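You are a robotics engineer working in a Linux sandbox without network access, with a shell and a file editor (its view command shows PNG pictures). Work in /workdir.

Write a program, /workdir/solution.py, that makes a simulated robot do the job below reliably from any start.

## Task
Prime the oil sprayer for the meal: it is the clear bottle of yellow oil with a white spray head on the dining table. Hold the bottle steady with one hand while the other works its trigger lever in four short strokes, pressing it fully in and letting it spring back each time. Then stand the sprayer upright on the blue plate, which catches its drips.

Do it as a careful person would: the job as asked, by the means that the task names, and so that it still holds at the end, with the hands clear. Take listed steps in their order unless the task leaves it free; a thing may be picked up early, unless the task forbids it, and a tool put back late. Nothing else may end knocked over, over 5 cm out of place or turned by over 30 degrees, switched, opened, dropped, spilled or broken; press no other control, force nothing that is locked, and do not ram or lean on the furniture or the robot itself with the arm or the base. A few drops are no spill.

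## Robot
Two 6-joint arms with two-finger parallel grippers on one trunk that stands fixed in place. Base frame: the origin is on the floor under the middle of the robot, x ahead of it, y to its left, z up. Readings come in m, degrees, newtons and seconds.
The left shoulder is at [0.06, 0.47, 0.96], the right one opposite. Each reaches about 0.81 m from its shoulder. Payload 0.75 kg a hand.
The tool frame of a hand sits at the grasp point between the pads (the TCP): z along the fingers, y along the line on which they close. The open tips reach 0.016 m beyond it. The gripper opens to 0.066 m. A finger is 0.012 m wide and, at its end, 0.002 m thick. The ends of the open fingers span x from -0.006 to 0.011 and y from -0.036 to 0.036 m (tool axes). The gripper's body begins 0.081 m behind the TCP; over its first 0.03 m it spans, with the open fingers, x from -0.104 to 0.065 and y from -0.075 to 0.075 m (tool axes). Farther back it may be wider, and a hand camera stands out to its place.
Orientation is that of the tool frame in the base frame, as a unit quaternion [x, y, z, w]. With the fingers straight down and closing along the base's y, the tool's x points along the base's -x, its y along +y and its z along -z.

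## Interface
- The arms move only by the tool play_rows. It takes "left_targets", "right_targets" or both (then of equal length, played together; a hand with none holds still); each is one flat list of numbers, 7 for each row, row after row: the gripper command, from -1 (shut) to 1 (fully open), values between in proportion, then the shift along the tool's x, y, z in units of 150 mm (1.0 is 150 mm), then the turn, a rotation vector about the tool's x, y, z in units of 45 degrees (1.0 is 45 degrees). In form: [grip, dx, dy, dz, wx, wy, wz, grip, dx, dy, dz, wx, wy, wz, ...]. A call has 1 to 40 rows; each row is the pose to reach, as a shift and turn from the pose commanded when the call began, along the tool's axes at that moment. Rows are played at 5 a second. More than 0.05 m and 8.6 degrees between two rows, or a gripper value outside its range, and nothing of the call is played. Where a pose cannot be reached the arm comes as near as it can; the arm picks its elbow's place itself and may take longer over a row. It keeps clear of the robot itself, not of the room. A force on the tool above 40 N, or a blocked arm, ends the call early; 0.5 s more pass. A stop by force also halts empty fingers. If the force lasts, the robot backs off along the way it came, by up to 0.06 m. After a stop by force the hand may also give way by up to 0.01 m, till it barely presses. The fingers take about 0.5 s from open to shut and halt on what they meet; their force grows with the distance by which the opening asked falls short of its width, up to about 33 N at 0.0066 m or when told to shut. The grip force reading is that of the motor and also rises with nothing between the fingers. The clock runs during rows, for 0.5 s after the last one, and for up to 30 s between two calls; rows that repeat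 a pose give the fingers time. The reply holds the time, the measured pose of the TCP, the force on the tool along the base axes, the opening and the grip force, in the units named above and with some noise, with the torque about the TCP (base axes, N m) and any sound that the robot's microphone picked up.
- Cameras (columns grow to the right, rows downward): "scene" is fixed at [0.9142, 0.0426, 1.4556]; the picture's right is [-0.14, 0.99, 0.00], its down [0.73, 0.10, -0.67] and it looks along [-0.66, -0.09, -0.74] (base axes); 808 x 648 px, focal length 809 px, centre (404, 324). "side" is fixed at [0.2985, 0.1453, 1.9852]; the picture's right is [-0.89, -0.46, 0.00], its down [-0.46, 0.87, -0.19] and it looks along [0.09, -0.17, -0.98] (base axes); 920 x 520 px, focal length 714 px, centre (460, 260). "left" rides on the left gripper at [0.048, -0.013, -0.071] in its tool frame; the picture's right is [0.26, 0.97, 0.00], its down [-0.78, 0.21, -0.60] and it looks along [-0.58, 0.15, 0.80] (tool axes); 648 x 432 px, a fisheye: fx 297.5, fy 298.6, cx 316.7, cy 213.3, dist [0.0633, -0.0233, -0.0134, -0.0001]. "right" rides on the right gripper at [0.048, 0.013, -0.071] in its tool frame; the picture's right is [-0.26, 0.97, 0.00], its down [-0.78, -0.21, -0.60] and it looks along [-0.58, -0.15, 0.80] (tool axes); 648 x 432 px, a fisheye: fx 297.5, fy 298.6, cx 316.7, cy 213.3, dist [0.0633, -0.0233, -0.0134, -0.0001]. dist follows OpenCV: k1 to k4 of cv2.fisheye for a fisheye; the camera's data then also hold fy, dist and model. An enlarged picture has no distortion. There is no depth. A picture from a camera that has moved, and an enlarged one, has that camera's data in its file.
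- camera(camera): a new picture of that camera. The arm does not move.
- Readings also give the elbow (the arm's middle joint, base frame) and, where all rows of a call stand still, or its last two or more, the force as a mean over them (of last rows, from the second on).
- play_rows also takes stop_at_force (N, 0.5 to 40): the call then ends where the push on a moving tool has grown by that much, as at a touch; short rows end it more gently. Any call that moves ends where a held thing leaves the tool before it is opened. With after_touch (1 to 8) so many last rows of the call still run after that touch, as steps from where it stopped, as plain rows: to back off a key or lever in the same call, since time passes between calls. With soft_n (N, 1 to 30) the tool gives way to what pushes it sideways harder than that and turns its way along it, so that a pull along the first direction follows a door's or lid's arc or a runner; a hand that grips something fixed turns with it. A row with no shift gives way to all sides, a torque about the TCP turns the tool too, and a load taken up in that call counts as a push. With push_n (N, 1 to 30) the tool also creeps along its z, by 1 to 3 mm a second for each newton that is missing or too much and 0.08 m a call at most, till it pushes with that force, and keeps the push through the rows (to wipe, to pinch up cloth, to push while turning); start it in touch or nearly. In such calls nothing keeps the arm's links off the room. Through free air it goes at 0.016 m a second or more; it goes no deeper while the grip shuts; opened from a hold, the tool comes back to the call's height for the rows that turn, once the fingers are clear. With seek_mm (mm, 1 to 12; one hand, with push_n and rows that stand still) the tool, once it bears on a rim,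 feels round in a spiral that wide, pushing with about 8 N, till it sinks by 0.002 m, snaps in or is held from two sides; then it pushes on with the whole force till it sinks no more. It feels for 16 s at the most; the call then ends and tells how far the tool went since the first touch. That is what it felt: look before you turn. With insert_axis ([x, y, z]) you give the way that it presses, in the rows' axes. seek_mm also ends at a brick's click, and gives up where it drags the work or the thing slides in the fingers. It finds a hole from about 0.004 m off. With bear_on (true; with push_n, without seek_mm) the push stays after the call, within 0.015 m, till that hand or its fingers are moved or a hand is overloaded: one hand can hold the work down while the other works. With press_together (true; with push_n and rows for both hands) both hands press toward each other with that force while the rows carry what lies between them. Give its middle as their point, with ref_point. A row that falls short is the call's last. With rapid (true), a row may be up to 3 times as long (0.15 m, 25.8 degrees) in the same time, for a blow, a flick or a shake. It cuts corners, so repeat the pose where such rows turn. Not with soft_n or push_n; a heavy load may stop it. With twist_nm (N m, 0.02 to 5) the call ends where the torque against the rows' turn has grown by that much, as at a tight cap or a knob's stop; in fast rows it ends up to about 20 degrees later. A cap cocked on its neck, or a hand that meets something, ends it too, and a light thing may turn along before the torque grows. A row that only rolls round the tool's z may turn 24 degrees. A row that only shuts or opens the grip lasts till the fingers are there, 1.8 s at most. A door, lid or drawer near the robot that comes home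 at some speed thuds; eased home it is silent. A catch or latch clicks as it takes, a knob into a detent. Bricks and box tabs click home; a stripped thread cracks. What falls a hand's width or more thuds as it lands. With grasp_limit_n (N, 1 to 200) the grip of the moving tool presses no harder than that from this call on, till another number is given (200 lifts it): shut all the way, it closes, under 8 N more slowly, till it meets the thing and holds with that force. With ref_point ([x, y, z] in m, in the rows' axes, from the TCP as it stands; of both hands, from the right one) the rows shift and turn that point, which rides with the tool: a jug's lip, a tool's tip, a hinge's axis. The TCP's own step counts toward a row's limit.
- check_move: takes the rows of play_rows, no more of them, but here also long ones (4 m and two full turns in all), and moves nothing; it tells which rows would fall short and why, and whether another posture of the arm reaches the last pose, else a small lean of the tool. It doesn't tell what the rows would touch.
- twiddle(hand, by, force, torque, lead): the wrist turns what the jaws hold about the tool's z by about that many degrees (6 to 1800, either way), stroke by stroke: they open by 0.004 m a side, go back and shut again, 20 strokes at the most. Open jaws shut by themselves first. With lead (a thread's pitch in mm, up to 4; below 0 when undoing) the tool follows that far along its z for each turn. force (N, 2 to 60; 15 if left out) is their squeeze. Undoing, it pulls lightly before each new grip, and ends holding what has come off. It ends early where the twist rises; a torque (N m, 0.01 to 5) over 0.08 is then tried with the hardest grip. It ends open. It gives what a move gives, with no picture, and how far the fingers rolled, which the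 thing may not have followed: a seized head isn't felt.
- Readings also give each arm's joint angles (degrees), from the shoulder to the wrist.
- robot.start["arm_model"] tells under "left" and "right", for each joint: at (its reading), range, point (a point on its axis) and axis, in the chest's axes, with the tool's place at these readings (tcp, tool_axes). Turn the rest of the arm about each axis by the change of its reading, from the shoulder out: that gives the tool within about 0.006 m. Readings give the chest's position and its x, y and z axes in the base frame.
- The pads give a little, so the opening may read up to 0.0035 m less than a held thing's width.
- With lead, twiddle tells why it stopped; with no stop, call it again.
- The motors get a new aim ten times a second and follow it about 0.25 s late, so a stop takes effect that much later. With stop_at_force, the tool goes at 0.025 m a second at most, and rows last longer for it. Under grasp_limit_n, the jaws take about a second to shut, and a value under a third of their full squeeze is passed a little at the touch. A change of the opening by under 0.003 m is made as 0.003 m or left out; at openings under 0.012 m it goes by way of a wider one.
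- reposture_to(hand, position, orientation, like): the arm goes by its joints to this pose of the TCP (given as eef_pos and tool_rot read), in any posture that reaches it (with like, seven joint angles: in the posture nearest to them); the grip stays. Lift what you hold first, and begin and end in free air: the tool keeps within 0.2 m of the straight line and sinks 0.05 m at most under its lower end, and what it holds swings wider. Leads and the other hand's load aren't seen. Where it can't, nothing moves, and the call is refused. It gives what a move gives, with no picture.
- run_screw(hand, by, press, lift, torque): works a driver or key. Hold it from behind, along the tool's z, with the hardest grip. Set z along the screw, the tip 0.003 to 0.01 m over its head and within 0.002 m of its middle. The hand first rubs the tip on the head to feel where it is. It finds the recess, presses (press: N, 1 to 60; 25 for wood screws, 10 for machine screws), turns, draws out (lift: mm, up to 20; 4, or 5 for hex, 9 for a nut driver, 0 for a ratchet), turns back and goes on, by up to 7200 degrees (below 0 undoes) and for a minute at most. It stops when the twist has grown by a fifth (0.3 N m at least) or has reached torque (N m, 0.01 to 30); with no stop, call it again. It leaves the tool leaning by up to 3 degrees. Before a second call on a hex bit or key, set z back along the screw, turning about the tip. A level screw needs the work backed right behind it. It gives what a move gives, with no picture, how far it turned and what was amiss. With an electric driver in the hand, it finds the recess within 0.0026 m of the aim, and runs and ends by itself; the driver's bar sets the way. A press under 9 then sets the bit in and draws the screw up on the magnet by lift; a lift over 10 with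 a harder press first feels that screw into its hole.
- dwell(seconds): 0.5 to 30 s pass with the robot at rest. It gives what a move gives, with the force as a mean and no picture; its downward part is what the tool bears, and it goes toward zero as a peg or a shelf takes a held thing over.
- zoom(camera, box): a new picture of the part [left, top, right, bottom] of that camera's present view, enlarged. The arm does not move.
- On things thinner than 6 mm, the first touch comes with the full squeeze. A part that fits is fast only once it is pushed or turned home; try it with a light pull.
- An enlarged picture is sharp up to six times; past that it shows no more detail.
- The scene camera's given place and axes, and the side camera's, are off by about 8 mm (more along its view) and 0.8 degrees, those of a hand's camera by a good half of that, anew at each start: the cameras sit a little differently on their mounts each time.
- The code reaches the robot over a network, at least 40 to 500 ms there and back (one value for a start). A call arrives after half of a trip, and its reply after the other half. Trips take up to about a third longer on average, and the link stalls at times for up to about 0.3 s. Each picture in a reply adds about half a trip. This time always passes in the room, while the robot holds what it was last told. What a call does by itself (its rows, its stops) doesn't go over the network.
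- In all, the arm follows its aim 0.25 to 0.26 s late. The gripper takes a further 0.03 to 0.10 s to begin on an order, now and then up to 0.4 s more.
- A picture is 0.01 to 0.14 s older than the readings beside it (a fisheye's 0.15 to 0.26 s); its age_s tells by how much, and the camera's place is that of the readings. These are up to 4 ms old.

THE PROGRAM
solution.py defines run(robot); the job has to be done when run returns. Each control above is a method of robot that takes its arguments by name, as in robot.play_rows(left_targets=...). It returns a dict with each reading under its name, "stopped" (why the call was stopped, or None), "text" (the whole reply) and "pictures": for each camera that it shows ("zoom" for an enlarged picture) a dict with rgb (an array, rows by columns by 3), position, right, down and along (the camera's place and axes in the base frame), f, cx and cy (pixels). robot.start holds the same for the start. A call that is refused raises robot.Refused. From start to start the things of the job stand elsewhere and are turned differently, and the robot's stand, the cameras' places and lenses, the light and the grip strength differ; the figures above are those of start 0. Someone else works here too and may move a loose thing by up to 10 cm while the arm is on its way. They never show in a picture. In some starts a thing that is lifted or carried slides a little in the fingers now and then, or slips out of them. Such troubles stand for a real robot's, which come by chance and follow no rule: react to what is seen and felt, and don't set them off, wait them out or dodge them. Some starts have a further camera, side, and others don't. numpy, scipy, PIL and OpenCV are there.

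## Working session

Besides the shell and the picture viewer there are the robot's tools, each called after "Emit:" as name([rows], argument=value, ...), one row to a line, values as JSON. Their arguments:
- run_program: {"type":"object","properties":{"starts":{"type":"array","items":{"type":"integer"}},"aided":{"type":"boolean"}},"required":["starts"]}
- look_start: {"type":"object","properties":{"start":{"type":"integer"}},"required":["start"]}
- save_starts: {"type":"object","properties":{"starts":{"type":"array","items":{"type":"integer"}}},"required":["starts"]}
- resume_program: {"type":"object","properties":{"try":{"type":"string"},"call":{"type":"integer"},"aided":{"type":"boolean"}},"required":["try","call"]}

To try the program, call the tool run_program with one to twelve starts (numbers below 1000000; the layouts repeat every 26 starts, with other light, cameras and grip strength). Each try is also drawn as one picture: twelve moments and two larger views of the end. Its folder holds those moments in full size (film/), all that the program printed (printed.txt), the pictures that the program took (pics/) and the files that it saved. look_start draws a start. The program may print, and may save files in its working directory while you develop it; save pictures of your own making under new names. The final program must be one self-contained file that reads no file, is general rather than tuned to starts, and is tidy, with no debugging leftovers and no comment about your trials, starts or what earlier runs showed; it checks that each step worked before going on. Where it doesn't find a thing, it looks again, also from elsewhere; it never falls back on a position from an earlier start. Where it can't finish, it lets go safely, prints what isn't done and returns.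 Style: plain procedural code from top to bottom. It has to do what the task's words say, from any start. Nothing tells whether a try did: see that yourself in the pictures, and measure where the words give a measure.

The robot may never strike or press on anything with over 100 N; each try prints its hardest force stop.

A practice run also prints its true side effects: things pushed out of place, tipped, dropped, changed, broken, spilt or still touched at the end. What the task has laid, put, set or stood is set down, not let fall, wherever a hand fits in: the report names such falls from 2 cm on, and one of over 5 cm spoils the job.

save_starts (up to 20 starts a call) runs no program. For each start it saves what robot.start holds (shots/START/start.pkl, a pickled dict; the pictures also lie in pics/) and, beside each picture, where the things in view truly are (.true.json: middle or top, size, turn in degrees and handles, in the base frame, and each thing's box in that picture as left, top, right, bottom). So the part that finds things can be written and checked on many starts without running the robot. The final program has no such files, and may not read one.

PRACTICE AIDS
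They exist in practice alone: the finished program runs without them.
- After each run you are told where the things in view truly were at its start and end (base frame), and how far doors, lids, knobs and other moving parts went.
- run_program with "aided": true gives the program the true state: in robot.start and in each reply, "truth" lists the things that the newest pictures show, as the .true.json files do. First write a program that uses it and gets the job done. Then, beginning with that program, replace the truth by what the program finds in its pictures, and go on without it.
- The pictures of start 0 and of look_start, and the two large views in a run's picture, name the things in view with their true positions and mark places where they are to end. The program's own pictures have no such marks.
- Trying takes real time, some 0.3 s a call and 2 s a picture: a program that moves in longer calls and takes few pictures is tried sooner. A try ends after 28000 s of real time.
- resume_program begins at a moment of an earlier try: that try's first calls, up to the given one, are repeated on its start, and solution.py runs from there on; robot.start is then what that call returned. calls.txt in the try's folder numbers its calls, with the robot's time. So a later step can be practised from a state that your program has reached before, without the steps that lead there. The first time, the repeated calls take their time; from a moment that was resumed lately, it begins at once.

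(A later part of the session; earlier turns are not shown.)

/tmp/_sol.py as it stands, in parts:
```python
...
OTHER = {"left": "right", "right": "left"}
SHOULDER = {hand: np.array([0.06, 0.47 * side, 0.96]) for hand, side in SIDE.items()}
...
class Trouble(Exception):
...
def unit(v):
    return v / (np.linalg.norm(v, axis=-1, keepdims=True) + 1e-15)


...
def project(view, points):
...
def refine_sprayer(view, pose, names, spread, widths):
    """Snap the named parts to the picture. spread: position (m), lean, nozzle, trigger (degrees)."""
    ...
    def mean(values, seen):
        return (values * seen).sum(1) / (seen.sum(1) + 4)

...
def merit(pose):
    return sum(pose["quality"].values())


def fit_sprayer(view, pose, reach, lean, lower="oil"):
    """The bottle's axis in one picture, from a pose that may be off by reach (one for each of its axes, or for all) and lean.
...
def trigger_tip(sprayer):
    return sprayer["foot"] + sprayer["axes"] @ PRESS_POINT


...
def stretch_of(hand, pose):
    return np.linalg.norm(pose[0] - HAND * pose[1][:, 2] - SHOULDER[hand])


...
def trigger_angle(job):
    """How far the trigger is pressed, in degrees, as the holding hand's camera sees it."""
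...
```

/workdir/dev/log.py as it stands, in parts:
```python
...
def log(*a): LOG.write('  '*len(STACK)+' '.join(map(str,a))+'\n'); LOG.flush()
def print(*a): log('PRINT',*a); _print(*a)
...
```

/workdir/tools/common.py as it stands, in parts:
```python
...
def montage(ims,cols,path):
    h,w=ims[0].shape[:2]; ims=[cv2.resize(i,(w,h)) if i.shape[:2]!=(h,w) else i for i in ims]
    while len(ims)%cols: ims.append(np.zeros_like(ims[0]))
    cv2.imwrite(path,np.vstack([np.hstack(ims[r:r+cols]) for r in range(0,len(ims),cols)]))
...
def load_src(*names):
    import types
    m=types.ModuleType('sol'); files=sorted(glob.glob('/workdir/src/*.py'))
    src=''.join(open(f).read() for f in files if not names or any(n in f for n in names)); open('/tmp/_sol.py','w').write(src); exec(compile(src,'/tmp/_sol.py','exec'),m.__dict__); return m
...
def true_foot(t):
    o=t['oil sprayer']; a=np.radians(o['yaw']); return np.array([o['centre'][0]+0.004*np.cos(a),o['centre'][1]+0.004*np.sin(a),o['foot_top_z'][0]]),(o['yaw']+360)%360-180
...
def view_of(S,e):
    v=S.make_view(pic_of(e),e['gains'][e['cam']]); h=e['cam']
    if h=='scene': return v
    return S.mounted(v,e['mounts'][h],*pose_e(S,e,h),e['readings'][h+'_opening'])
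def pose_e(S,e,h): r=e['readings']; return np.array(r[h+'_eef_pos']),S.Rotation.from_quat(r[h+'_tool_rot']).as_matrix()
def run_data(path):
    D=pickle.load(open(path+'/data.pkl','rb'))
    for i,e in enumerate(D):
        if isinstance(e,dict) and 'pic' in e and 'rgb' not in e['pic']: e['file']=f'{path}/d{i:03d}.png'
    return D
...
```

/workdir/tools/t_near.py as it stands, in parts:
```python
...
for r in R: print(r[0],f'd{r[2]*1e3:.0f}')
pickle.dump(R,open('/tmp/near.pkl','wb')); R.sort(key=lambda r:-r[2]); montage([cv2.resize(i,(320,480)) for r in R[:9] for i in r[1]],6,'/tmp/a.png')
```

```bash
cd /workdir; cat tools/t_force.py; cat > tools/t_force2.py <<'E'
import sys; sys.path.insert(0,'/workdir/tools')
from common import *
import re
S=load_src(); np.set_printoptions(suppress=True,linewidth=200)
for r in sys.argv[1:]:
    D=run_data(r); push={}
    for l in open(r+'/log.txt'):
        m=re.search(r'^\s*trigger_angle.*\[(\d+)\] push (\S+)',l)
        if m: push[int(m[1])]=float(m[2])
    rows=[]
    for i,e in enumerate(D):
        if not e['tag'].endswith('stroke') or i not in push: continue
        h=e['holder']; o=S.OTHER[h]; out=[push[i]]
        for hand in (o,h):
            p=pose_e(S,e,hand); F=np.array(e['readings'][hand+'_force']); rad=S.unit(p[0]-S.HAND*p[1][:,2]-S.SHOULDER[hand])
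            out+=[S.stretch_of(hand,p),F@rad,np.linalg.norm(F)]
        f,nz=true_foot(e['truth']); rows.append(out+[f[0],f[1],nz])
    if not rows: continue
    a=np.array(rows); big=a[:,0]>=a[:,0].max()-5
    print(r[-11:],h[0],f"foot {a[-1,7]:.2f},{a[-1,8]:5.2f} nz {a[-1,9]:4.0f} maxpush {a[:,0].max():.0f} | presser st {a[-1,1]:.3f} |F|-push {np.mean(a[big,3]-a[big,0]):5.1f} sd {np.std(a[:,3]-a[:,0]):4.1f} max {a[:,3].max():.0f} rad {np.mean(a[big,2]):4.0f} | holder st {a[-1,4]:.3f} |F|-push {np.mean(a[big,6]-a[big,0]):5.1f} sd {np.std(a[:,6]-a[:,0]):4.1f} max {a[:,6].max():.0f} rad {np.mean(a[big,5]):4.0f}")
E
python3 tools/t_force2.py runs/03[45]_* runs/028_*
```

```text
import sys; sys.path.insert(0,'/workdir/tools')
from common import *
S=load_src(); np.set_printoptions(suppress=True,linewidth=250,precision=0)
for r in sys.argv[1:]:
    D=run_data(r); rows={}
    for e in D:
        if not e['tag'].endswith(('stroke','prime')): continue
        for h in S.SIDE:
            tcp,tool=pose_e(S,e,h); w=tcp-.2*tool[:,2]-S.SHOULDER[h]; rad=S.unit(w*[1,1,0]); tan=np.cross(S.UP,rad); F=np.array(e['readings'][h+'_force'])
            rows.setdefault((h,'hold' if h==e['holder'] else 'press',e['tag'].split('/')[-1]),[]).append([np.linalg.norm(w)*1e3,F@rad,F@tan,F[2],tool[:,1]@rad*100])
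    print(r)
    for k,v in sorted(rows.items(),key=lambda kv:kv[0][1:]):
        v=np.array(v); print('  ',k[0][0],k[1],k[2][:5],f'stretch {v[:,0].mean():.0f} y.rad {v[:,4].mean():.0f}','rad',v[:,1].astype(int)[:14],'tan',v[:,2].astype(int)[:14] if k[2]=='stroke' else '')
034_start11 r foot 0.46, 0.03 nz    8 maxpush 14 | presser st 0.490 |F|-push   6.4 sd  2.4 max 21 rad   15 | holder st 0.547 |F|-push   5.5 sd  7.9 max 28 rad  -15
034_start15 r foot 0.53,-0.09 nz  171 maxpush 20 | presser st 0.575 |F|-push   5.0 sd  6.6 max 36 rad  -18 | holder st 0.487 |F|-push   5.6 sd  5.3 max 30 rad   21
034_start17 r foot 0.53,-0.10 nz  179 maxpush 18 | presser st 0.566 |F|-push   6.9 sd  7.4 max 36 rad  -21 | holder st 0.497 |F|-push   5.5 sd  3.7 max 27 rad   20
/034_start7 r foot 0.48,-0.10 nz  174 maxpush 22 | presser st 0.538 |F|-push   6.0 sd  5.3 max 32 rad  -23 | holder st 0.441 |F|-push   3.9 sd  3.0 max 27 rad   21
/035_start0 r foot 0.49,-0.11 nz  169 maxpush 24 | presser st 0.550 |F|-push   2.0 sd 11.3 max 38 rad  -20 | holder st 0.435 |F|-push   0.2 sd  7.6 max 30 rad   19
/035_start1 l foot 0.54, 0.04 nz -173 maxpush 26 | presser st 0.542 |F|-push  -1.6 sd  8.3 max 34 rad  -20 | holder st 0.512 |F|-push  -0.9 sd  6.8 max 33 rad   19
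035_start10 r foot 0.47,-0.02 nz  177 maxpush 20 | presser st 0.483 |F|-push   6.5 sd  4.2 max 33 rad  -21 | holder st 0.490 |F|-push   3.0 sd  4.7 max 30 rad   17
035_start12 r foot 0.51, 0.04 nz  169 maxpush 21 | presser st 0.453 |F|-push   5.4 sd  3.3 max 28 rad  -20 | holder st 0.540 |F|-push   8.7 sd  5.9 max 34 rad   25
035_start13 l foot 0.46, 0.07 nz -180 maxpush 20 | presser st 0.489 |F|-push   5.0 sd  4.8 max 29 rad  -21 | holder st 0.431 |F|-push   3.7 sd  2.7 max 24 rad   18
/035_start2 r foot 0.51, 0.02 nz    2 maxpush 12 | presser st 0.576 |F|-push   5.3 sd  5.9 max 26 rad   14 | holder st 0.538 |F|-push  -1.6 sd  1.5 max 13 rad   -4
/035_start3 r foot 0.46,-0.11 nz  167 maxpush 10 | presser st 0.557 |F|-push   9.9 sd  5.6 max 25 rad  -18 | holder st 0.411 |F|-push   3.1 sd  3.0 max 15 rad    9
/035_start4 r foot 0.47,-0.10 nz  169 maxpush 18 | presser st 0.530 |F|-push   6.6 sd  5.8 max 33 rad  -20 | holder st 0.418 |F|-push   3.7 sd  3.0 max 26 rad   18
/035_start5 r foot 0.47,-0.06 nz  171 maxpush 12 | presser st 0.515 |F|-push   7.2 sd  6.3 max 25 rad  -16 | holder st 0.451 |F|-push   2.5 sd  1.9 max 17 rad   10
/035_start6 r foot 0.49,-0.05 nz  178 maxpush 12 | presser st 0.519 |F|-push   6.8 sd  3.7 max 21 rad  -16 | holder st 0.460 |F|-push   7.2 sd  3.2 max 22 rad   14
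/035_start8 r foot 0.49,-0.07 nz  172 maxpush 26 | presser st 0.512 |F|-push   8.1 sd  7.6 max 38 rad  -28 | holder st 0.460 |F|-push   3.5 sd  3.9 max 31 rad   22
/028_start1 l foot 0.55, 0.02 nz -175 maxpush 24 | presser st 0.520 |F|-push   6.2 sd  5.1 max 37 rad  -26 | holder st 0.536 |F|-push   5.5 sd  6.0 max 34 rad   24
028_start12 l foot 0.51, 0.05 nz -169 maxpush 24 | presser st 0.494 |F|-push   2.1 sd  6.8 max 31 rad  -21 | holder st 0.489 |F|-push   6.7 sd  3.9 max 33 rad   26
028_start16 r foot 0.52,-0.06 nz  163 maxpush 14 | presser st 0.562 |F|-push  -1.9 sd  8.4 max 28 rad   -7 | holder st 0.467 |F|-push   1.0 sd  3.6 max 22 rad   11
028_start19 r foot 0.41,-0.11 nz  159 maxpush 14 | presser st 0.506 |F|-push   4.1 sd  4.3 max 23 rad  -16 | holder st 0.339 |F|-push   1.6 sd  1.1 max 16 rad   12
028_start20 l foot 0.40,-0.12 nz  162 maxpush 14 | presser st 0.299 |F|-push   1.0 sd  1.6 max 18 rad   -7 | holder st 0.572 |F|-push   8.6 sd 11.9 max 31 rad   20
028_start23 l foot 0.52, 0.00 nz -177 maxpush 24 | presser st 0.471 |F|-push   2.2 sd  4.4 max 28 rad  -21 | holder st 0.534 |F|-push   2.5 sd  5.0 max 31 rad   18
```

```bash
cd /workdir; cat > tools/cv.py <<'E'
# crop around the trigger in the holder's picture at the end of the first stroke of each prime
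import sys; sys.path.insert(0,'/workdir/tools')
from common import *
import re
S=load_src(); ims=[]
for r in sys.argv[1:]:
    D=run_data(r); push={}
    for l in open(r+'/log.txt'):
        m=re.search(r'^\s*trigger_angle.*trig (\S+)\] \[(\d+)\] push (\S+)',l)
        if m: push[int(m[2])]=(float(m[3]),m[1])
    idx=[i for i,e in enumerate(D) if e['tag'].endswith('stroke')]
    firsts=[i for k,i in enumerate(idx) if k==0 or i-idx[k-1]>4]
    for i in firsts:
        while i+1 in idx: i+=1
        i=i-1 if i-1 in idx else i
        e=D[i]; v=view_of(S,e); tcp,tool=pose_e(S,e,e['holder']); tip=tcp+tool@(e['held']['foot']+e['held']['axes']@[.04,0,.18])
        c=np.clip(S.project(v,tip).astype(int),[70,60],v['size']-[70,60]); im=cv2.imread(e['file'])[c[1]-60:c[1]+60,c[0]-70:c[0]+70][::-1,::-1]
        im=cv2.resize(im,None,fx=2.6,fy=2.6,interpolation=cv2.INTER_CUBIC); cv2.putText(im,f"{r[5:]}:{i} {push.get(i)}",(3,14),0,.5,(0,255,0),1); ims.append(im)
montage(ims,5,'/tmp/a.png')
E
python3 tools/cv.py runs/03[45]_*
```

```text
(no output)
```

View /tmp/a.png

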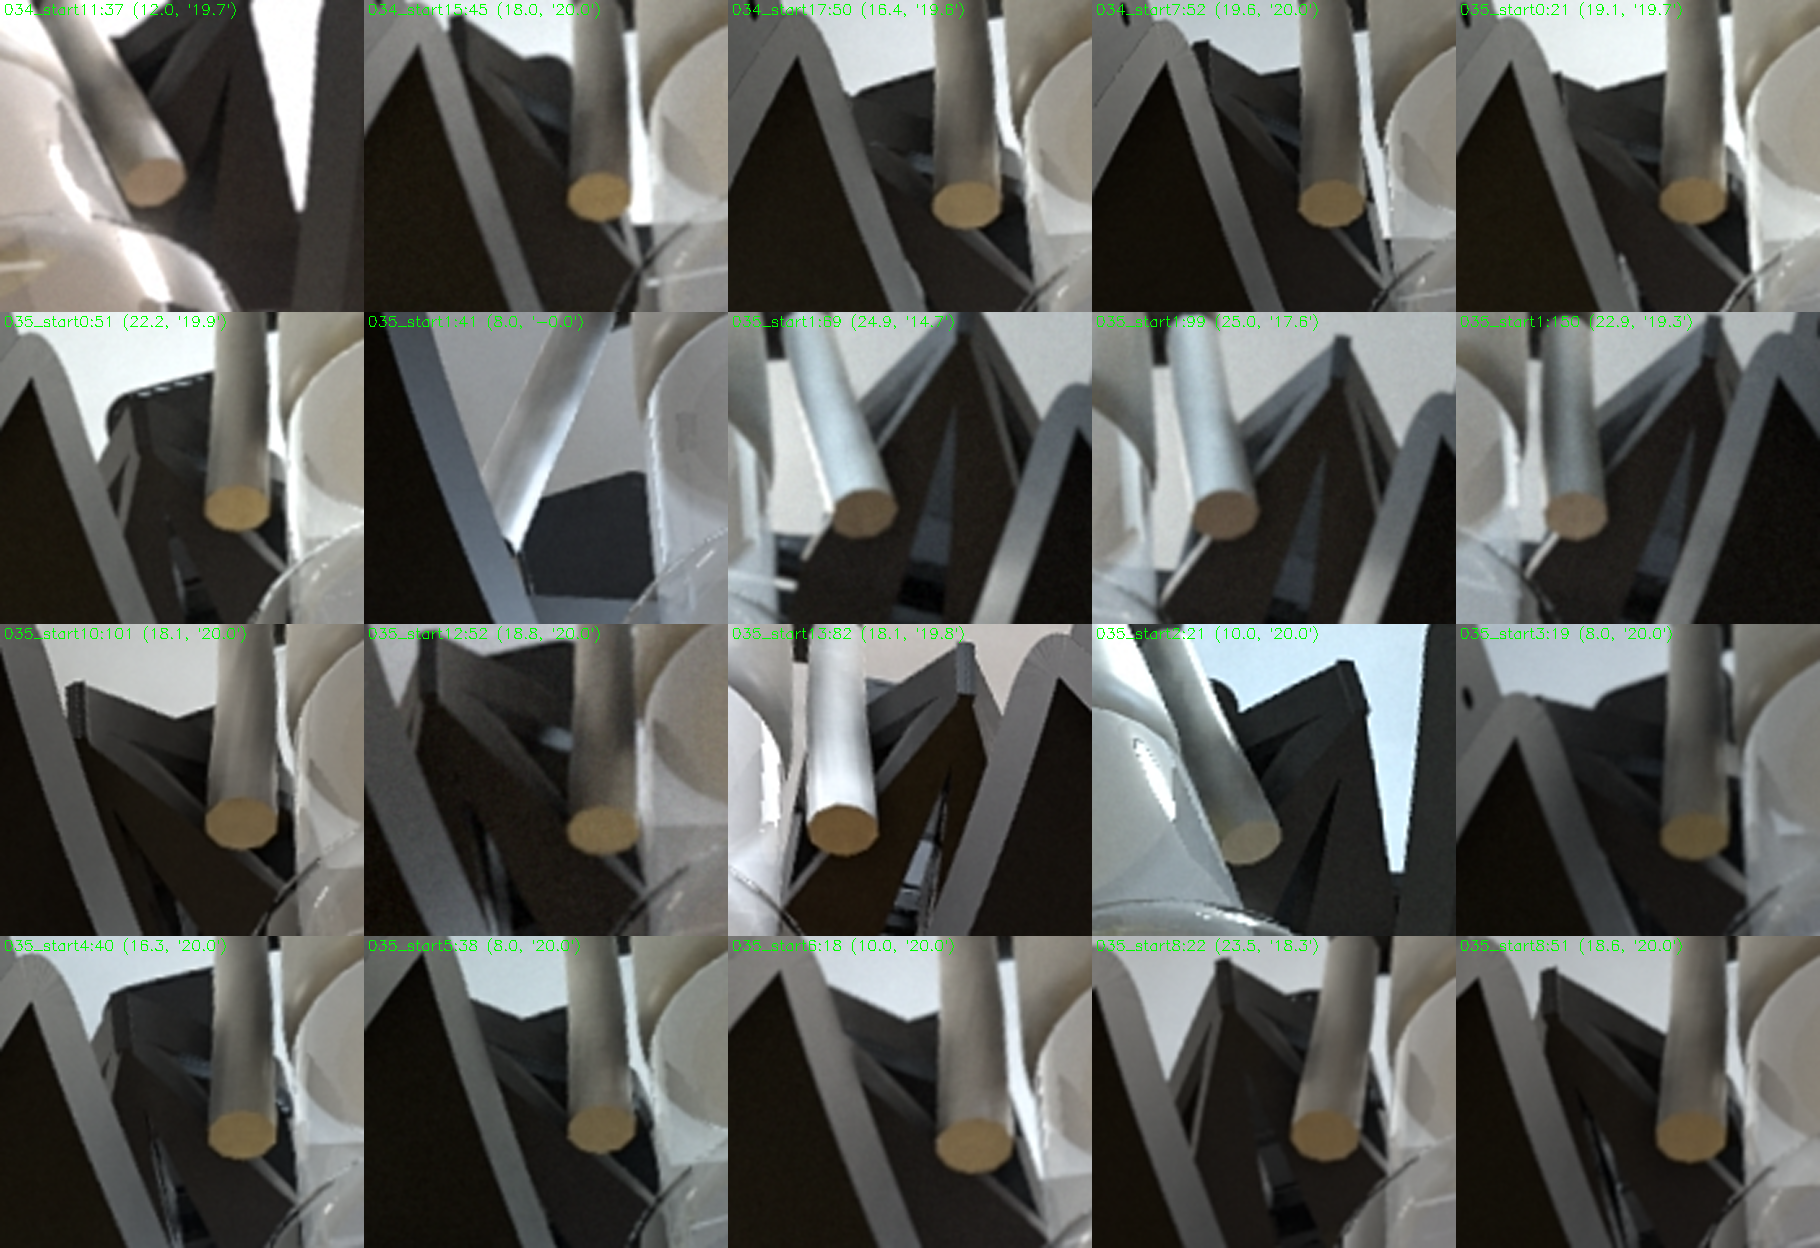

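```bash
cd /workdir; cat tools/t_near.py; cat tools/t_slip.py
```

```text
import sys; sys.path.insert(0,'/workdir/tools')
from common import *
from multiprocessing import Pool
S=load_src(); np.set_printoptions(suppress=True,linewidth=200,precision=1)
J=[]
for r in sorted(glob.glob('/workdir/runs/0*/data.pkl')):
    n=r.split('/')[-2]
    if int(n[:3])<int(sys.argv[1]): continue
    D=run_data(r[:-9]); J+=[(n,i,e) for i,e in enumerate(D) if e['tag'].endswith('approach_trigger') and e.get('fits') and e['fits'][0]['args'][0]<.05][:7]
def one(j):
    n,i,e=j; v=view_of(S,e); st=e['fits'][0]['start']; R=st['axes']; out=[]; ims=[]; Q=[]
    for lower in('oil','neck'):
        q=S.fit_sprayer(v,st,.03,9,lower); q2=S.refine_sprayer(v,q,list(S.CUES),(0.004,3,1,0.01),[4,3,2,2]); Q.append(q2)
        out.append(f"m{S.merit(q):.1f}/{S.merit(q2):.1f} tip{(S.trigger_tip(q2)-S.trigger_tip(st))@R*1e3} lean{np.degrees(q2['axes'][:,2]@R)[:2]} q{np.array([q2['quality'].get(k,0) for k in S.CUES])}")
        im=draw(S,v,q2,list(S.CUES),2); c=np.clip(2*S.project(v,q2['foot']+[0,0,.14]).astype(int),[200,300],2*v['size']-[200,300]); im=im[c[1]-300:c[1]+300,c[0]-200:c[0]+200].copy(); cv2.putText(im,f'{n}:{i} {lower}',(5,20),0,.6,(0,255,0),2); ims.append(im)
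    return f"{n}:{i} "+' | '.join(out),ims,np.linalg.norm(S.trigger_tip(Q[0])-S.trigger_tip(Q[1]))
with Pool(2) as pool: R=pool.map(one,J)
for r in R: print(r[0],f'd{r[2]*1e3:.0f}')
pickle.dump(R,open('/tmp/near.pkl','wb')); R.sort(key=lambda r:-r[2]); montage([cv2.resize(i,(320,480)) for r in R[:9] for i in r[1]],6,'/tmp/a.png')
import sys; sys.path.insert(0,'/workdir/tools')
from common import *
from multiprocessing import Pool
S=load_src(); np.set_printoptions(suppress=True,linewidth=220,precision=1)
J=[]
for r in sorted(glob.glob('/workdir/runs/0*/data.pkl')):
    n=r.split('/')[-2]
    if int(n[:3])<int(sys.argv[1]): continue
    try: D=run_data(r[:-9])
    except Exception: continue
    last=None; good=None
    for i,e in enumerate(D):
        if not(isinstance(e,dict) and e.get('holder')==e.get('cam') and e.get('fits') and 'oil sprayer' in e['truth']): continue
        tcp,tool=pose_e(S,e,e['cam']); h=e['held']; z=true_foot(e['truth'])[0][2]
        if e['tag'].endswith('grasp'): good=(tcp[2]-z,h); last=None
        if not good: continue
        slide=tcp[2]-z-good[0]
        if (slide>.02 or e['truth']['oil sprayer'].get('tilt',0)>12) and (last is None or i-last>2): J.append((n,i,e,slide,good[1])); last=i
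def one(j):
    n,i,e,slide,h=j; v=view_of(S,e); tcp,tool=pose_e(S,e,e['cam']); h=e['held']; out=[]
    st={"foot":tcp+tool@h['foot'],"axes":tool@h['axes'],"pressed":0.}
    R=S.turn('z',S.azimuth(tool[:,2])); fits=[]
    low=dict(st,foot=st['foot']-.025*st['axes'][:,2])
    for s,a in ((st,((.01,.01,.03),14)),(low,((.02,.02,.025),25,'oil')),(low,((.02,.02,.025),25,'neck'))):
        q=S.fit_sprayer(v,s,*a); fits.append(q); g=(tcp-q['foot'])@q['axes']
        out.append(f"m{S.merit(q):.1f} h{g[2]*1e3:.0f} off{np.hypot(*g[:2])*1e3:.0f} lean{np.degrees(q['axes'][:,2]@R)[:2]}")
    im=draw(S,v,fits[-1],('oil','neck','head')); cv2.putText(im,f'{n}:{i}',(5,425),0,.6,(0,255,0),2)
    return f"{n}:{i} o{e['readings'][e['cam']+'_opening']*1e3:.0f} h{112+slide*1e3:.0f} tilt {e['truth']['oil sprayer'].get('tilt')} | "+' | '.join(out),im
with Pool(2) as pool: R=pool.map(one,J)
for r in R: print(r[0])
pickle.dump(R,open('/tmp/slip.pkl','wb')); montage([cv2.resize(R[k][1],(486,324)) for k in np.linspace(0,len(R)-1,16).astype(int)],4,'/tmp/a.png')
```

```bash
cd /workdir; export OMP_NUM_THREADS=1 OPENBLAS_NUM_THREADS=1; cat > tools/t_far.py <<'E'
import sys; sys.path.insert(0,'/workdir/tools')
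from common import *
from multiprocessing import Pool
S=load_src(); np.set_printoptions(suppress=True,linewidth=200,precision=0)
J=[]
for r in sorted(glob.glob('/workdir/runs/0*/data.pkl')):
    n=r.split('/')[-2]
    if int(n[:3])<int(sys.argv[1]): continue
    D=run_data(r[:-9]); J+=[(n,i,e) for i,e in enumerate(D) if e['tag'].endswith('approach_trigger') and e.get('fits') and e['fits'][0]['args'][0]>.05][:3]
def one(j):
    n,i,e=j; v=view_of(S,e); st=e['fits'][0]['start']; R=st['axes']; out=[]; Q=[]
    for lower in('oil','neck'):
        q=S.fit_sprayer(v,st,.06,9,lower); q2=S.refine_sprayer(v,q,list(S.CUES),(0.004,3,1,0.01),[4,3,2,2]); Q.append(q2)
        out.append(f"m{S.merit(q):.1f}/{S.merit(q2):.1f} tip{(S.trigger_tip(q2)-S.trigger_tip(st))@R*1e3} lean{np.degrees(q2['axes'][:,2]@R)[:2]}")
    return f"{n}:{i} "+' | '.join(out),np.linalg.norm(S.trigger_tip(Q[0])-S.trigger_tip(Q[1]))
with Pool(2) as pool: R=pool.map(one,J)
for r in R: print(r[0],f'd{r[1]*1e3:.0f}')
E
python3 tools/t_far.py 32; python3 - <<'E'
import re,glob,numpy as np
a=[]
for f in glob.glob('/workdir/runs/03[2-9]*/log.txt'):
    for l in open(f):
        m=re.search(r'trigger_angle (\S+) .* trig (\S+)\]',l)
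        if m and m[2]!='None': a.append((float(m[2]),float(m[1])))
a=np.array(a)
for lo,hi in((-1,.5),(15,17),(17,18),(18,18.5),(18.5,19),(19,19.5),(19.5,19.9),(19.9,21)):
    s=a[(a[:,0]>=lo)&(a[:,0]<hi)]
    if len(s): print(lo,hi,len(s),np.round(np.percentile(s[:,1],[0,10,50,90,100]),1))
E
```

```text
032_start11:45 m2.8/3.6 tip[ -5.   2. -11.] lean[-4. -3.] | m2.9/3.8 tip[ -5.   4. -12.] lean[-4. -6.] d2
032_start14:19 m2.7/3.5 tip[ -3.   1. -10.] lean[ 4. -1.] | m2.6/3.5 tip[ -4.   2. -10.] lean[ 4. -2.] d1
032_start15:37 m2.7/3.1 tip[-32.  18.   0.] lean[4. 4.] | m1.9/3.1 tip[-32.  18.  -0.] lean[4. 3.] d0
032_start15:56 m2.7/3.2 tip[-14.  11.  -0.] lean[5. 1.] | m1.9/3.2 tip[-14.  10.  -0.] lean[5. 1.] d0
032_start15:77 m2.6/3.2 tip[-13.   9.  -0.] lean[4. 1.] | m2.2/3.2 tip[-13.   9.  -0.] lean[4. 1.] d0
032_start17:42 m2.9/3.7 tip[ 5. -1. -3.] lean[3. 1.] | m2.4/3.7 tip[ 5. -1. -3.] lean[3. 1.] d0
032_start17:69 m2.8/3.7 tip[ 4. -0. -3.] lean[3. 2.] | m2.1/3.7 tip[ 4. -1. -3.] lean[3. 2.] d0
032_start7:46 m2.4/2.4 tip[ -4. -15.  -6.] lean[-2.  4.] | m1.9/2.5 tip[ -4. -13.  -6.] lean[-2.  4.] d2
032_start7:72 m2.5/2.9 tip[ -4. -11.  -8.] lean[-0.  4.] | m1.9/2.8 tip[ -4. -10.  -8.] lean[-1.  3.] d1
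032_start9:56 m2.7/3.1 tip[ 3.  1. -5.] lean[-2.  9.] | m2.4/2.8 tip[ 2. -2. -2.] lean[-2.  4.] d4
032_start9:89 m2.5/2.8 tip[ 0. -2. -3.] lean[-1.  4.] | m2.1/2.9 tip[ 0. -3. -1.] lean[-2.  3.] d2
034_start11:32 m2.8/3.3 tip[ -2.   3. -11.] lean[-4. -3.] | m2.8/3.2 tip[ -2.   5. -12.] lean[-4. -6.] d3
034_start15:34 m2.7/2.9 tip[-28.  15.  28.] lean[4. 4.] | m1.8/1.5 tip[-29. -16. -46.] lean[ 4. -1.] d80
034_start17:43 m2.9/3.5 tip[ 4.  3. -1.] lean[3. 0.] | m2.4/3.5 tip[ 4.  2. -1.] lean[3. 0.] d0
034_start7:44 m2.5/2.1 tip[ -7. -31.  -5.] lean[-2. -2.] | m1.8/2.4 tip[ -6. -13.  -5.] lean[-1.  4.] d18
035_start0:14 m2.7/3.4 tip[ 2. -1. -3.] lean[ 1. -0.] | m2.3/3.5 tip[ 2. -3. -4.] lean[1. 1.] d2
035_start0:43 m2.7/3.2 tip[2. 6. 0.] lean[1. 1.] | m2.1/3.2 tip[2. 6. 0.] lean[1. 1.] d0
035_start1:37 m2.8/3.2 tip[ 5. -0. 27.] lean[2. 5.] | m2.2/3.4 tip[ 5.  0. 27.] lean[2. 4.] d0
035_start1:61 m3.0/3.0 tip[ 15.   1. -19.] lean[-4.  1.] | m2.6/3.1 tip[ 15.   2. -20.] lean[-4.  0.] d1
035_start1:90 m2.9/2.8 tip[ 14.   5. -25.] lean[-5.  3.] | m2.5/2.9 tip[ 14.   5. -25.] lean[-5.  3.] d0
035_start10:92 m3.0/3.3 tip[  6.  -7. -14.] lean[-2. -8.] | m2.6/3.5 tip[  5.  -1. -11.] lean[-3. -4.] d7
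035_start12:44 m2.5/2.9 tip[-2. -0.  2.] lean[2. 0.] | m2.4/3.0 tip[-2. -2.  1.] lean[2. 1.] d2
035_start13:74 m3.4/3.4 tip[ -1.  10. -15.] lean[-6. -0.] | m2.7/3.5 tip[  0.   7. -14.] lean[-5. -4.] d3
035_start2:17 m2.8/3.7 tip[ 0.  3. -5.] lean[ 0. -5.] | m2.6/3.7 tip[ 0.  3. -5.] lean[ 0. -6.] d0
035_start3:16 m2.7/3.5 tip[3. 1. 1.] lean[-1. -2.] | m2.3/3.5 tip[3. 1. 1.] lean[-1. -2.] d0
035_start4:33 m2.8/3.1 tip[-0.  6. -1.] lean[-0.  5.] | m2.2/3.2 tip[-1.  3. -2.] lean[-0.  1.] d3
035_start5:35 m2.7/3.5 tip[3. 1. 0.] lean[ 1. -2.] | m2.4/3.6 tip[ 3. -1. -0.] lean[ 0. -0.] d3
035_start6:14 m3.0/3.3 tip[ 8.  1. -6.] lean[ 1. -3.] | m2.3/3.4 tip[ 8.  1. -6.] lean[ 1. -3.] d0
035_start8:15 m2.9/3.7 tip[ 0.  3. -2.] lean[-6. -1.] | m2.5/3.7 tip[ 0.  2. -2.] lean[-6. -1.] d1
035_start8:44 m3.0/3.4 tip[-1.  1. -2.] lean[-5. -4.] | m2.5/3.4 tip[-1.  1. -2.] lean[-5. -4.] d0
-1 0.5 110 [-3.4 -2.1  0.5  1.8  2.6]
15 17 13 [14.9 15.2 16.1 16.7 17.3]
17 18 11 [16.1 16.4 17.5 17.9 18.3]
18 18.5 6 [18.  18.2 18.4 18.7 18.8]
18.5 19 7 [17.1 17.9 18.8 19.3 19.3]
19 19.5 2 [19.8 19.8 19.8 19.8 19.8]
19.5 19.9 6 [19.1 19.4 19.9 20.  20. ]
19.9 21 94 [19.  19.6 20.2 20.6 24.1]
```

```bash
cd /workdir; grep -n "PRINT\|STOPPED" runs/035_start9/log.txt | cut -c1-200; n=$(grep -n "tilt 1[0-9]" runs/035_start9/log.txt | head -1 | cut -d: -f1); echo $n
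```

```text
38:  STOPPED play_rows stopped in row 8 (right hand): the held thing left the tool; the commanded pose is now the measured one | t: 55.6
48:PRINT Starting again: a move of the right hand was stopped: stopped in row 8 (right hand): the held thing left the tool; the commanded pose is now the measured one
164:  STOPPED play_rows stopped in row 6 (left hand): the held thing left the tool; the commanded pose is now the measured one | t: 219.3
174:PRINT Starting again: a move of the left hand was stopped: stopped in row 6 (left hand): the held thing left the tool; the commanded pose is now the measured one
220:PRINT Starting again: the bottle is not seen between the fingers
265:  STOPPED play_rows stopped in row 6 (left hand): the held thing left the tool; the commanded pose is now the measured one | t: 349.8
275:PRINT Starting again: a move of the left hand was stopped: stopped in row 6 (left hand): the held thing left the tool; the commanded pose is now the measured one
328:PRINT Starting again: the bottle is not seen between the fingers
392:PRINT Starting again: the sprayer is not where it was
446:PRINT Starting again: the sprayer is not where it was
501:PRINT Starting again: the sprayer is not where it was
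533:PRINT Starting again: the sprayer is not where it was
567:PRINT Starting again: the sprayer is not where it was
625:PRINT Starting again: the sprayer is not where it was
675:PRINT Not done: 4 of the 4 strokes are missing.
676:PRINT Not done: the sprayer is not seen standing on the blue plate.
321
```

```bash
cd /workdir; sed -n '30,50p;205,240p;312,350p' runs/035_start9/log.txt | cut -c1-230
```

```text
  drive r [ 0.47  -0.064  0.866] F[ 2  2 -2] o0.066 err [-0.6  0.5 -3.6] [-0.1  0.4 -0. ] t48.2 [true (0.460,-0.056,0.750) nz -68 tilt 0 trig -0.0]
  fit [10] foot [ 0.468  -0.0602  0.7579] lean [ 1.5 -2.2] nz -68.1 q [0.7, 0.6, 1.17]
  set_grip r [ 0.47  -0.064  0.866] F[6 3 0] o0.0572 [true (0.459,-0.056,0.750) nz -68 tilt 0 trig -0.0]
  fit [11] foot [ 0.4667 -0.0601  0.7579] lean [ 1.5 -2.2] nz -68.1 q [0.74, 0.6, 1.27]
  hold grip point in tool [-3.4  0.3 -1.5] axis [-55.2   0.5 -15.2] nozzle -136.9 z0.750 [true (0.459,-0.056,0.750) nz -68 tilt 0 trig -0.0]
<grasp grip point in tool [-3.4  0.3 -1.5] axis [-55.2   0.5 -15.2] nozzle -136.9 shift [0.014 0.001 0.008] [true (0.459,-0.056,0.750) nz -68 tilt 0 trig -0.0]
>draw_in #24
>carry #24 [ 0.455 -0.055  0.75 ] 15
  STOPPED play_rows stopped in row 8 (right hand): the held thing left the tool; the commanded pose is now the measured one | t: 55.6
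left_eef_pos: [0.2967, 0.2858, 1.1882]
left_tool_rot: [0.248, 0.954, -0.047, 0.163]
left_force: [3.0, -1.3, 5.5]
left_wrist_torque: [0.05, 0.11, -0.02]
left_opening: 0.066
left_gripper_force: 0.0
left_joint angles: [39.9, -19.4, 0.0, 87.1, -3.0, 93.0, 10.1]
left_elbow: [0.0271, 0.498, 1.263]
  drive r [ 0.47  -0.064  0.91 ] F[0 0 1] o0.0418 err [-0.1  0.1  5.9] [ 0.5 -0.3  0.3] t55.6 [true (0.459,-0.060,0.750) nz -76 tilt 1 trig 0.9]
PRINT Starting again: a move of the right hand was stopped: stopped in row 8 (right hand): the held thing left the tool; the commanded pose is now the measured one
>straighten #25
  fit [12] foot [ 0.4618 -0.07    0.7741] lean [2.5 2.4] nz -67.0 q [0.1, 0.41, 0.55]
  fit [48] foot [ 0.4762 -0.0502  0.7406] lean [ 1.7 -1.1] nz -124.0 q [0.69, 0.51, 1.42]
  drive l [ 0.451 -0.03   0.851] F[-3  7  1] o0.0658 err [-1.3  3.  -2.6] [0.3 0.3 0. ] t267.6 [true (0.474,-0.057,0.750) nz -126 tilt 0 trig -0.0]
  drive l [ 0.452 -0.033  0.853] F[ 0 -1 -2] o0.0658 err [-0.9  0.4 -1. ] [0.2 0.1 0. ] t269.8 [true (0.474,-0.057,0.750) nz -126 tilt 0 trig -0.0]
  fit [49] foot [ 0.476  -0.0512  0.741 ] lean [ 1.7 -1.2] nz -124.0 q [0.57, 0.38, 1.24]
  drive l [ 0.48  -0.053  0.851] F[-5  5  1] o0.0658 err [ 0.1  0.8 -1.6] [ 0.2 -0.  -0.2] t273.8 [true (0.474,-0.057,0.750) nz -126 tilt 0 trig -0.0]
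  fit [50] foot [ 0.475  -0.0517  0.7416] lean [ 2.  -1.2] nz -124.0 q [0.63, 0.46, 1.03]
  set_grip l [ 0.48  -0.053  0.852] F[1 0 0] o0.0576 [true (0.474,-0.057,0.750) nz -126 tilt 0 trig -0.0]
  fit [51] foot [ 0.4754 -0.0516  0.7417] lean [ 2.  -1.1] nz -124.0 q [0.59, 0.45, 1.04]
  hold grip point in tool [-1.6 -0.7 -0.6] axis [-55.4   0.4 -14.7] nozzle -95.4 z0.750 [true (0.474,-0.057,0.750) nz -126 tilt 0 trig -0.0]
<grasp grip point in tool [-1.6 -0.7 -0.6] axis [-55.4   0.4 -14.7] nozzle -95.4 shift [ 0.007  0.011 -0.008] [true (0.474,-0.057,0.750) nz -126 tilt 0 trig -0.0]
>draw_in #120
>carry #120 [ 0.455 -0.055  0.75 ] -97.5
  drive l [ 0.481 -0.054  0.888] F[  8 -14  -3] o0.0561 err [ 1.4 -0.2 -1.5] [-0.1 -0.   0.3] t281.6 [true (0.472,-0.053,0.750) nz -125 tilt 1 trig -0.0]
  fit [52] foot [ 0.4827 -0.0498  0.7413] lean [-0.9 -1. ] nz -130.3 q [0.17, 0.5, 0.74]
  fit [52] foot [ 0.4598 -0.0374  0.766 ] lean [ 13.  -10.9] nz -130.4 q [0.15, 0.32, 0.61]
PRINT Starting again: the bottle is not seen between the fingers
>straighten #122
  fit [53] foot [ 0.4612 -0.0386  0.7661] lean [11.8 -9.9] nz -130.3 q [0.19, 0.32, 0.61]
  fit [53] foot [ 0.4561 -0.062   0.7596] lean [12.7 -2.6] nz -129.6 q [0.23, 0.14, 0.63]
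>set_down #123
  drive l [ 0.482 -0.054  0.888] F[-2  2  0] o0.0561 err [ 1.2 -0.4  9.9] [-0.8 -0.3 -0.1] t287.8 [true (0.473,-0.054,0.750) nz -126 tilt 0 trig -0.0]
  drive l [ 0.484 -0.056  0.888] F[ 6 -9  1] o0.0561 err [ 3.1 -2.5 19.9] [-1.4 -1.5 -0.1] t291.0 [true (0.474,-0.056,0.750) nz -126 tilt 1 trig -0.0]
  travel l [ 0.484 -0.056  0.888] F[-4  8  1] o0.0561 err [-0.2 -0.   0. ] q[57.4, 46.0, 0.0, 82.1, 47.2, -30.3, -36.5] t292.2
  set_grip l [ 0.484 -0.056  0.888] F[-2  4 -1] o0.066 [true (0.473,-0.056,0.750) nz -125 tilt 0 trig -0.0]
>withdraw #127 left
  drive l [ 0.411 -0.004  0.885] F[ 2 -4 -5] o0.066 err [ 1.2  0.9 -3.6] [ 0.1 -0.  -0.1] t298.8 [true (0.473,-0.056,0.750) nz -125 tilt 0 trig -0.0]
  travel l [ 0.413 -0.01   1.141] F[ 0  1 -8] o0.066 err [ 0.  -0.5  1. ] q[62.3, 15.6, 0.0, 98.1, 42.4, -41.1, -25.9] t300.4
>survey #129
  travel l [0.299 0.283 1.188] F[ 1  0 -9] o0.066 err [-2.1  1.7  6.8] q[40.0, -18.8, 0.0, 86.6, -3.0, 92.9, 9.9] t304.1
  search_sprayer [54] foot [ 0.485  -0.0781  0.7686] lean [ 0.9 -0.3] nz 0.0 q [0.71, 0.7, 1.63]
  search_sprayer [55] foot [ 0.4702 -0.0191  0.7343] lean [-5.  -9.9] nz -0.5 q [0.77, 0.68, 1.55]
  search_sprayer [56] None
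  search_plate [0.466 0.11  0.75 ] 0.86 true [0.47, 0.115, 0.761]
<survey foot [ 0.468 -0.061  0.75 ] nz -128 plate [0.466 0.11  0.75 ] obst 68 [true (0.473,-0.056,0.750) nz -125 tilt 0 trig -0.0]
plan_grasp namespace(hand='left', grasp=(-40), foot=array([0.466, 0.11 , 0.75 ]), direction=(-77.5), final=True, cost=(3.3655009005091507))
>grasp #133 left -40
  set_grip r [ 0.479 -0.079  0.858] F[2 2 0] o0.0573 [true (0.473,-0.059,0.750) nz -124 tilt 0 trig -0.0]
  fit [74] foot [ 0.4729 -0.0745  0.7461] lean [ 2.1 -2.2] nz -124.2 q [0.69, 0.43, 1.06]
  hold grip point in tool [ 0.9  0.  -1.7] axis [-55.4  -0.5 -14.6] nozzle -117.8 z0.751 [true (0.473,-0.059,0.750) nz -124 tilt 0 trig -0.0]
<grasp grip point in tool [ 0.9  0.  -1.7] axis [-55.4  -0.5 -14.6] nozzle -117.8 shift [ 0.001 -0.011 -0.005] [true (0.473,-0.059,0.750) nz -124 tilt 0 trig -0.0]
>draw_in #175
>carry #175 [ 0.455 -0.055  0.75 ] -5
  drive r [ 0.481 -0.08   0.892] F[-4 -5 -8] o0.0573 err [-0.  -2.  -3.8] [-0.1 -0.1 -0.1] t411.2 [true (0.475,-0.060,0.784) nz -124 tilt 1 trig -0.0]
  fit [75] foot [ 0.4728 -0.0765  0.7796] lean [ 3.2 -1.6] nz -123.8 q [0.67, 0.45, 1.08]
  hold grip point in tool [ 1.   0.  -1.7] axis [-55.4  -0.5 -14.6] nozzle -117.8 z0.784 [true (0.475,-0.060,0.784) nz -124 tilt 1 trig -0.0]
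  drive r [ 0.466 -0.067  0.904] F[ 0  2 -3] o0.0481 err [1.7 1.5 8. ] [ 0.4 -0.3  0.2] t415.2 [true (0.461,-0.054,0.747) nz -98 tilt 16 trig -0.0]
  drive r [ 0.466 -0.068  0.904] F[ 0 -2  0] o0.0481 err [1.3 0.6 8. ] [ 0.7 -0.9 -0.1] t417.4 [true (0.460,-0.055,0.747) nz -98 tilt 16 trig -0.0]
  drive r [ 0.465 -0.068  0.904] F[-2 -3  2] o0.048 err [1.2 0.6 7.9] [ 0.5 -0.6  0. ] t419.6 [true (0.460,-0.055,0.747) nz -98 tilt 16 trig -0.0]
  drive r [ 0.465 -0.068  0.903] F[-3 -7  6] o0.0479 err [1.  0.8 7.7] [ 0.2 -0.4 -0.1] t421.8 [true (0.460,-0.054,0.747) nz -99 tilt 16 trig -0.0]
  drive r [ 0.465 -0.067  0.904] F[-2 -5  8] o0.0479 err [1.2 1.3 7.8] [-0.  -0.7  0.2] t424.0 [true (0.460,-0.054,0.747) nz -98 tilt 16 trig -0.0]
  fit [76] foot [ 0.4125 -0.0761  0.7643] lean [20.   4.8] nz -120.9 q [0.3, 0.4, 0.72]
  fit [76] foot [ 0.4327 -0.0906  0.7553] lean [16.6  7.1] nz -121.1 q [0.44, 0.4, 0.7]
PRINT Starting again: the bottle is not seen between the fingers
>straighten #183
  fit [77] foot [ 0.4226 -0.0831  0.7601] lean [19.2  5.4] nz -121.3 q [0.4, 0.39, 0.57]
  fit [77] foot [ 0.4215 -0.0824  0.7606] lean [19.5  5.2] nz -121.4 q [0.42, 0.37, 0.58]
>set_down #184
  drive r [ 0.468 -0.067  0.903] F[ 1 -2 13] o0.0479 err [2.5 0.6 9.5] [-0.4 -0.6  0.5] t429.7 [true (0.461,-0.054,0.746) nz -97 tilt 17 trig -0.0]
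  drive r [ 0.47  -0.068  0.903] F[-1 -4 18] o0.0479 err [ 4.5 -0.9 19.4] [ 0.3 -1.3 -0.1] t432.8 [true (0.463,-0.055,0.746) nz -97 tilt 17 trig -0.0]
  travel r [ 0.47  -0.068  0.903] F[-4 -8  0] o0.0479 err [ 0.3 -0.2  0.2] q[62.3, 40.4, 0.0, 89.3, 88.1, -62.1, -52.0] t434.0
  set_grip r [ 0.47  -0.068  0.903] F[-3 -7  0] o0.0659 [true (0.465,-0.048,0.746) nz -97 tilt 20 trig -0.0]
>withdraw #188 right
  drive r [ 0.381 -0.061  0.9  ] F[-1 -4 -3] o0.0658 err [ 0.1 -0.3 -2.9] [0.  0.4 0. ] t439.8 [true (0.605,-0.033,0.735) nz -48 tilt 90 trig -0.0]
  travel r [ 0.387 -0.041  1.095] F[ 1  0 -8] o0.0658 err [ 0.3  1.3 -1.7] q[73.1, 20.2, 0.0, 87.8, 94.0, -70.0, -47.5] t441.3
>survey #190
  travel r [ 0.3   -0.281  1.189] F[ 5  4 -2] o0.0658 err [-1.7  0.   7.6] q[39.9, -18.8, 0.0, 86.5, -2.6, 92.5, 9.6] t445.6
  search_sprayer [78] None
  search_sprayer [79] foot [ 0.5227 -0.0764  0.7594] lean [-3.5 -0.5] nz -0.0 q [0.79, 0.33, 1.17]
  search_sprayer [80] None
  search_plate [0.46  0.144 0.75 ] 0.38 true [0.471, 0.113, 0.761]
  travel r [ 0.35  -0.298  1.184] F[-12  -5 -14] o0.0658 err [-0.2  0.1  3.3] q[29.2, -3.3, 0.0, 69.8, 2.7, 107.7, -29.5] t450.6
  travel l [0.35  0.298 1.184] F[-12   5 -15] o0.0656 err [-0.1  0.   2.7] q[29.1, -3.2, 0.0, 69.7, 2.8, 107.8, -29.7] t452.2
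  search_sprayer [81] None
  search_sprayer [82] foot [ 0.5355 -0.0722  0.756 ] lean [-3.3 -7.1] nz -0.2 q [0.68, 0.53, 1.18]
  search_sprayer [83] None
```

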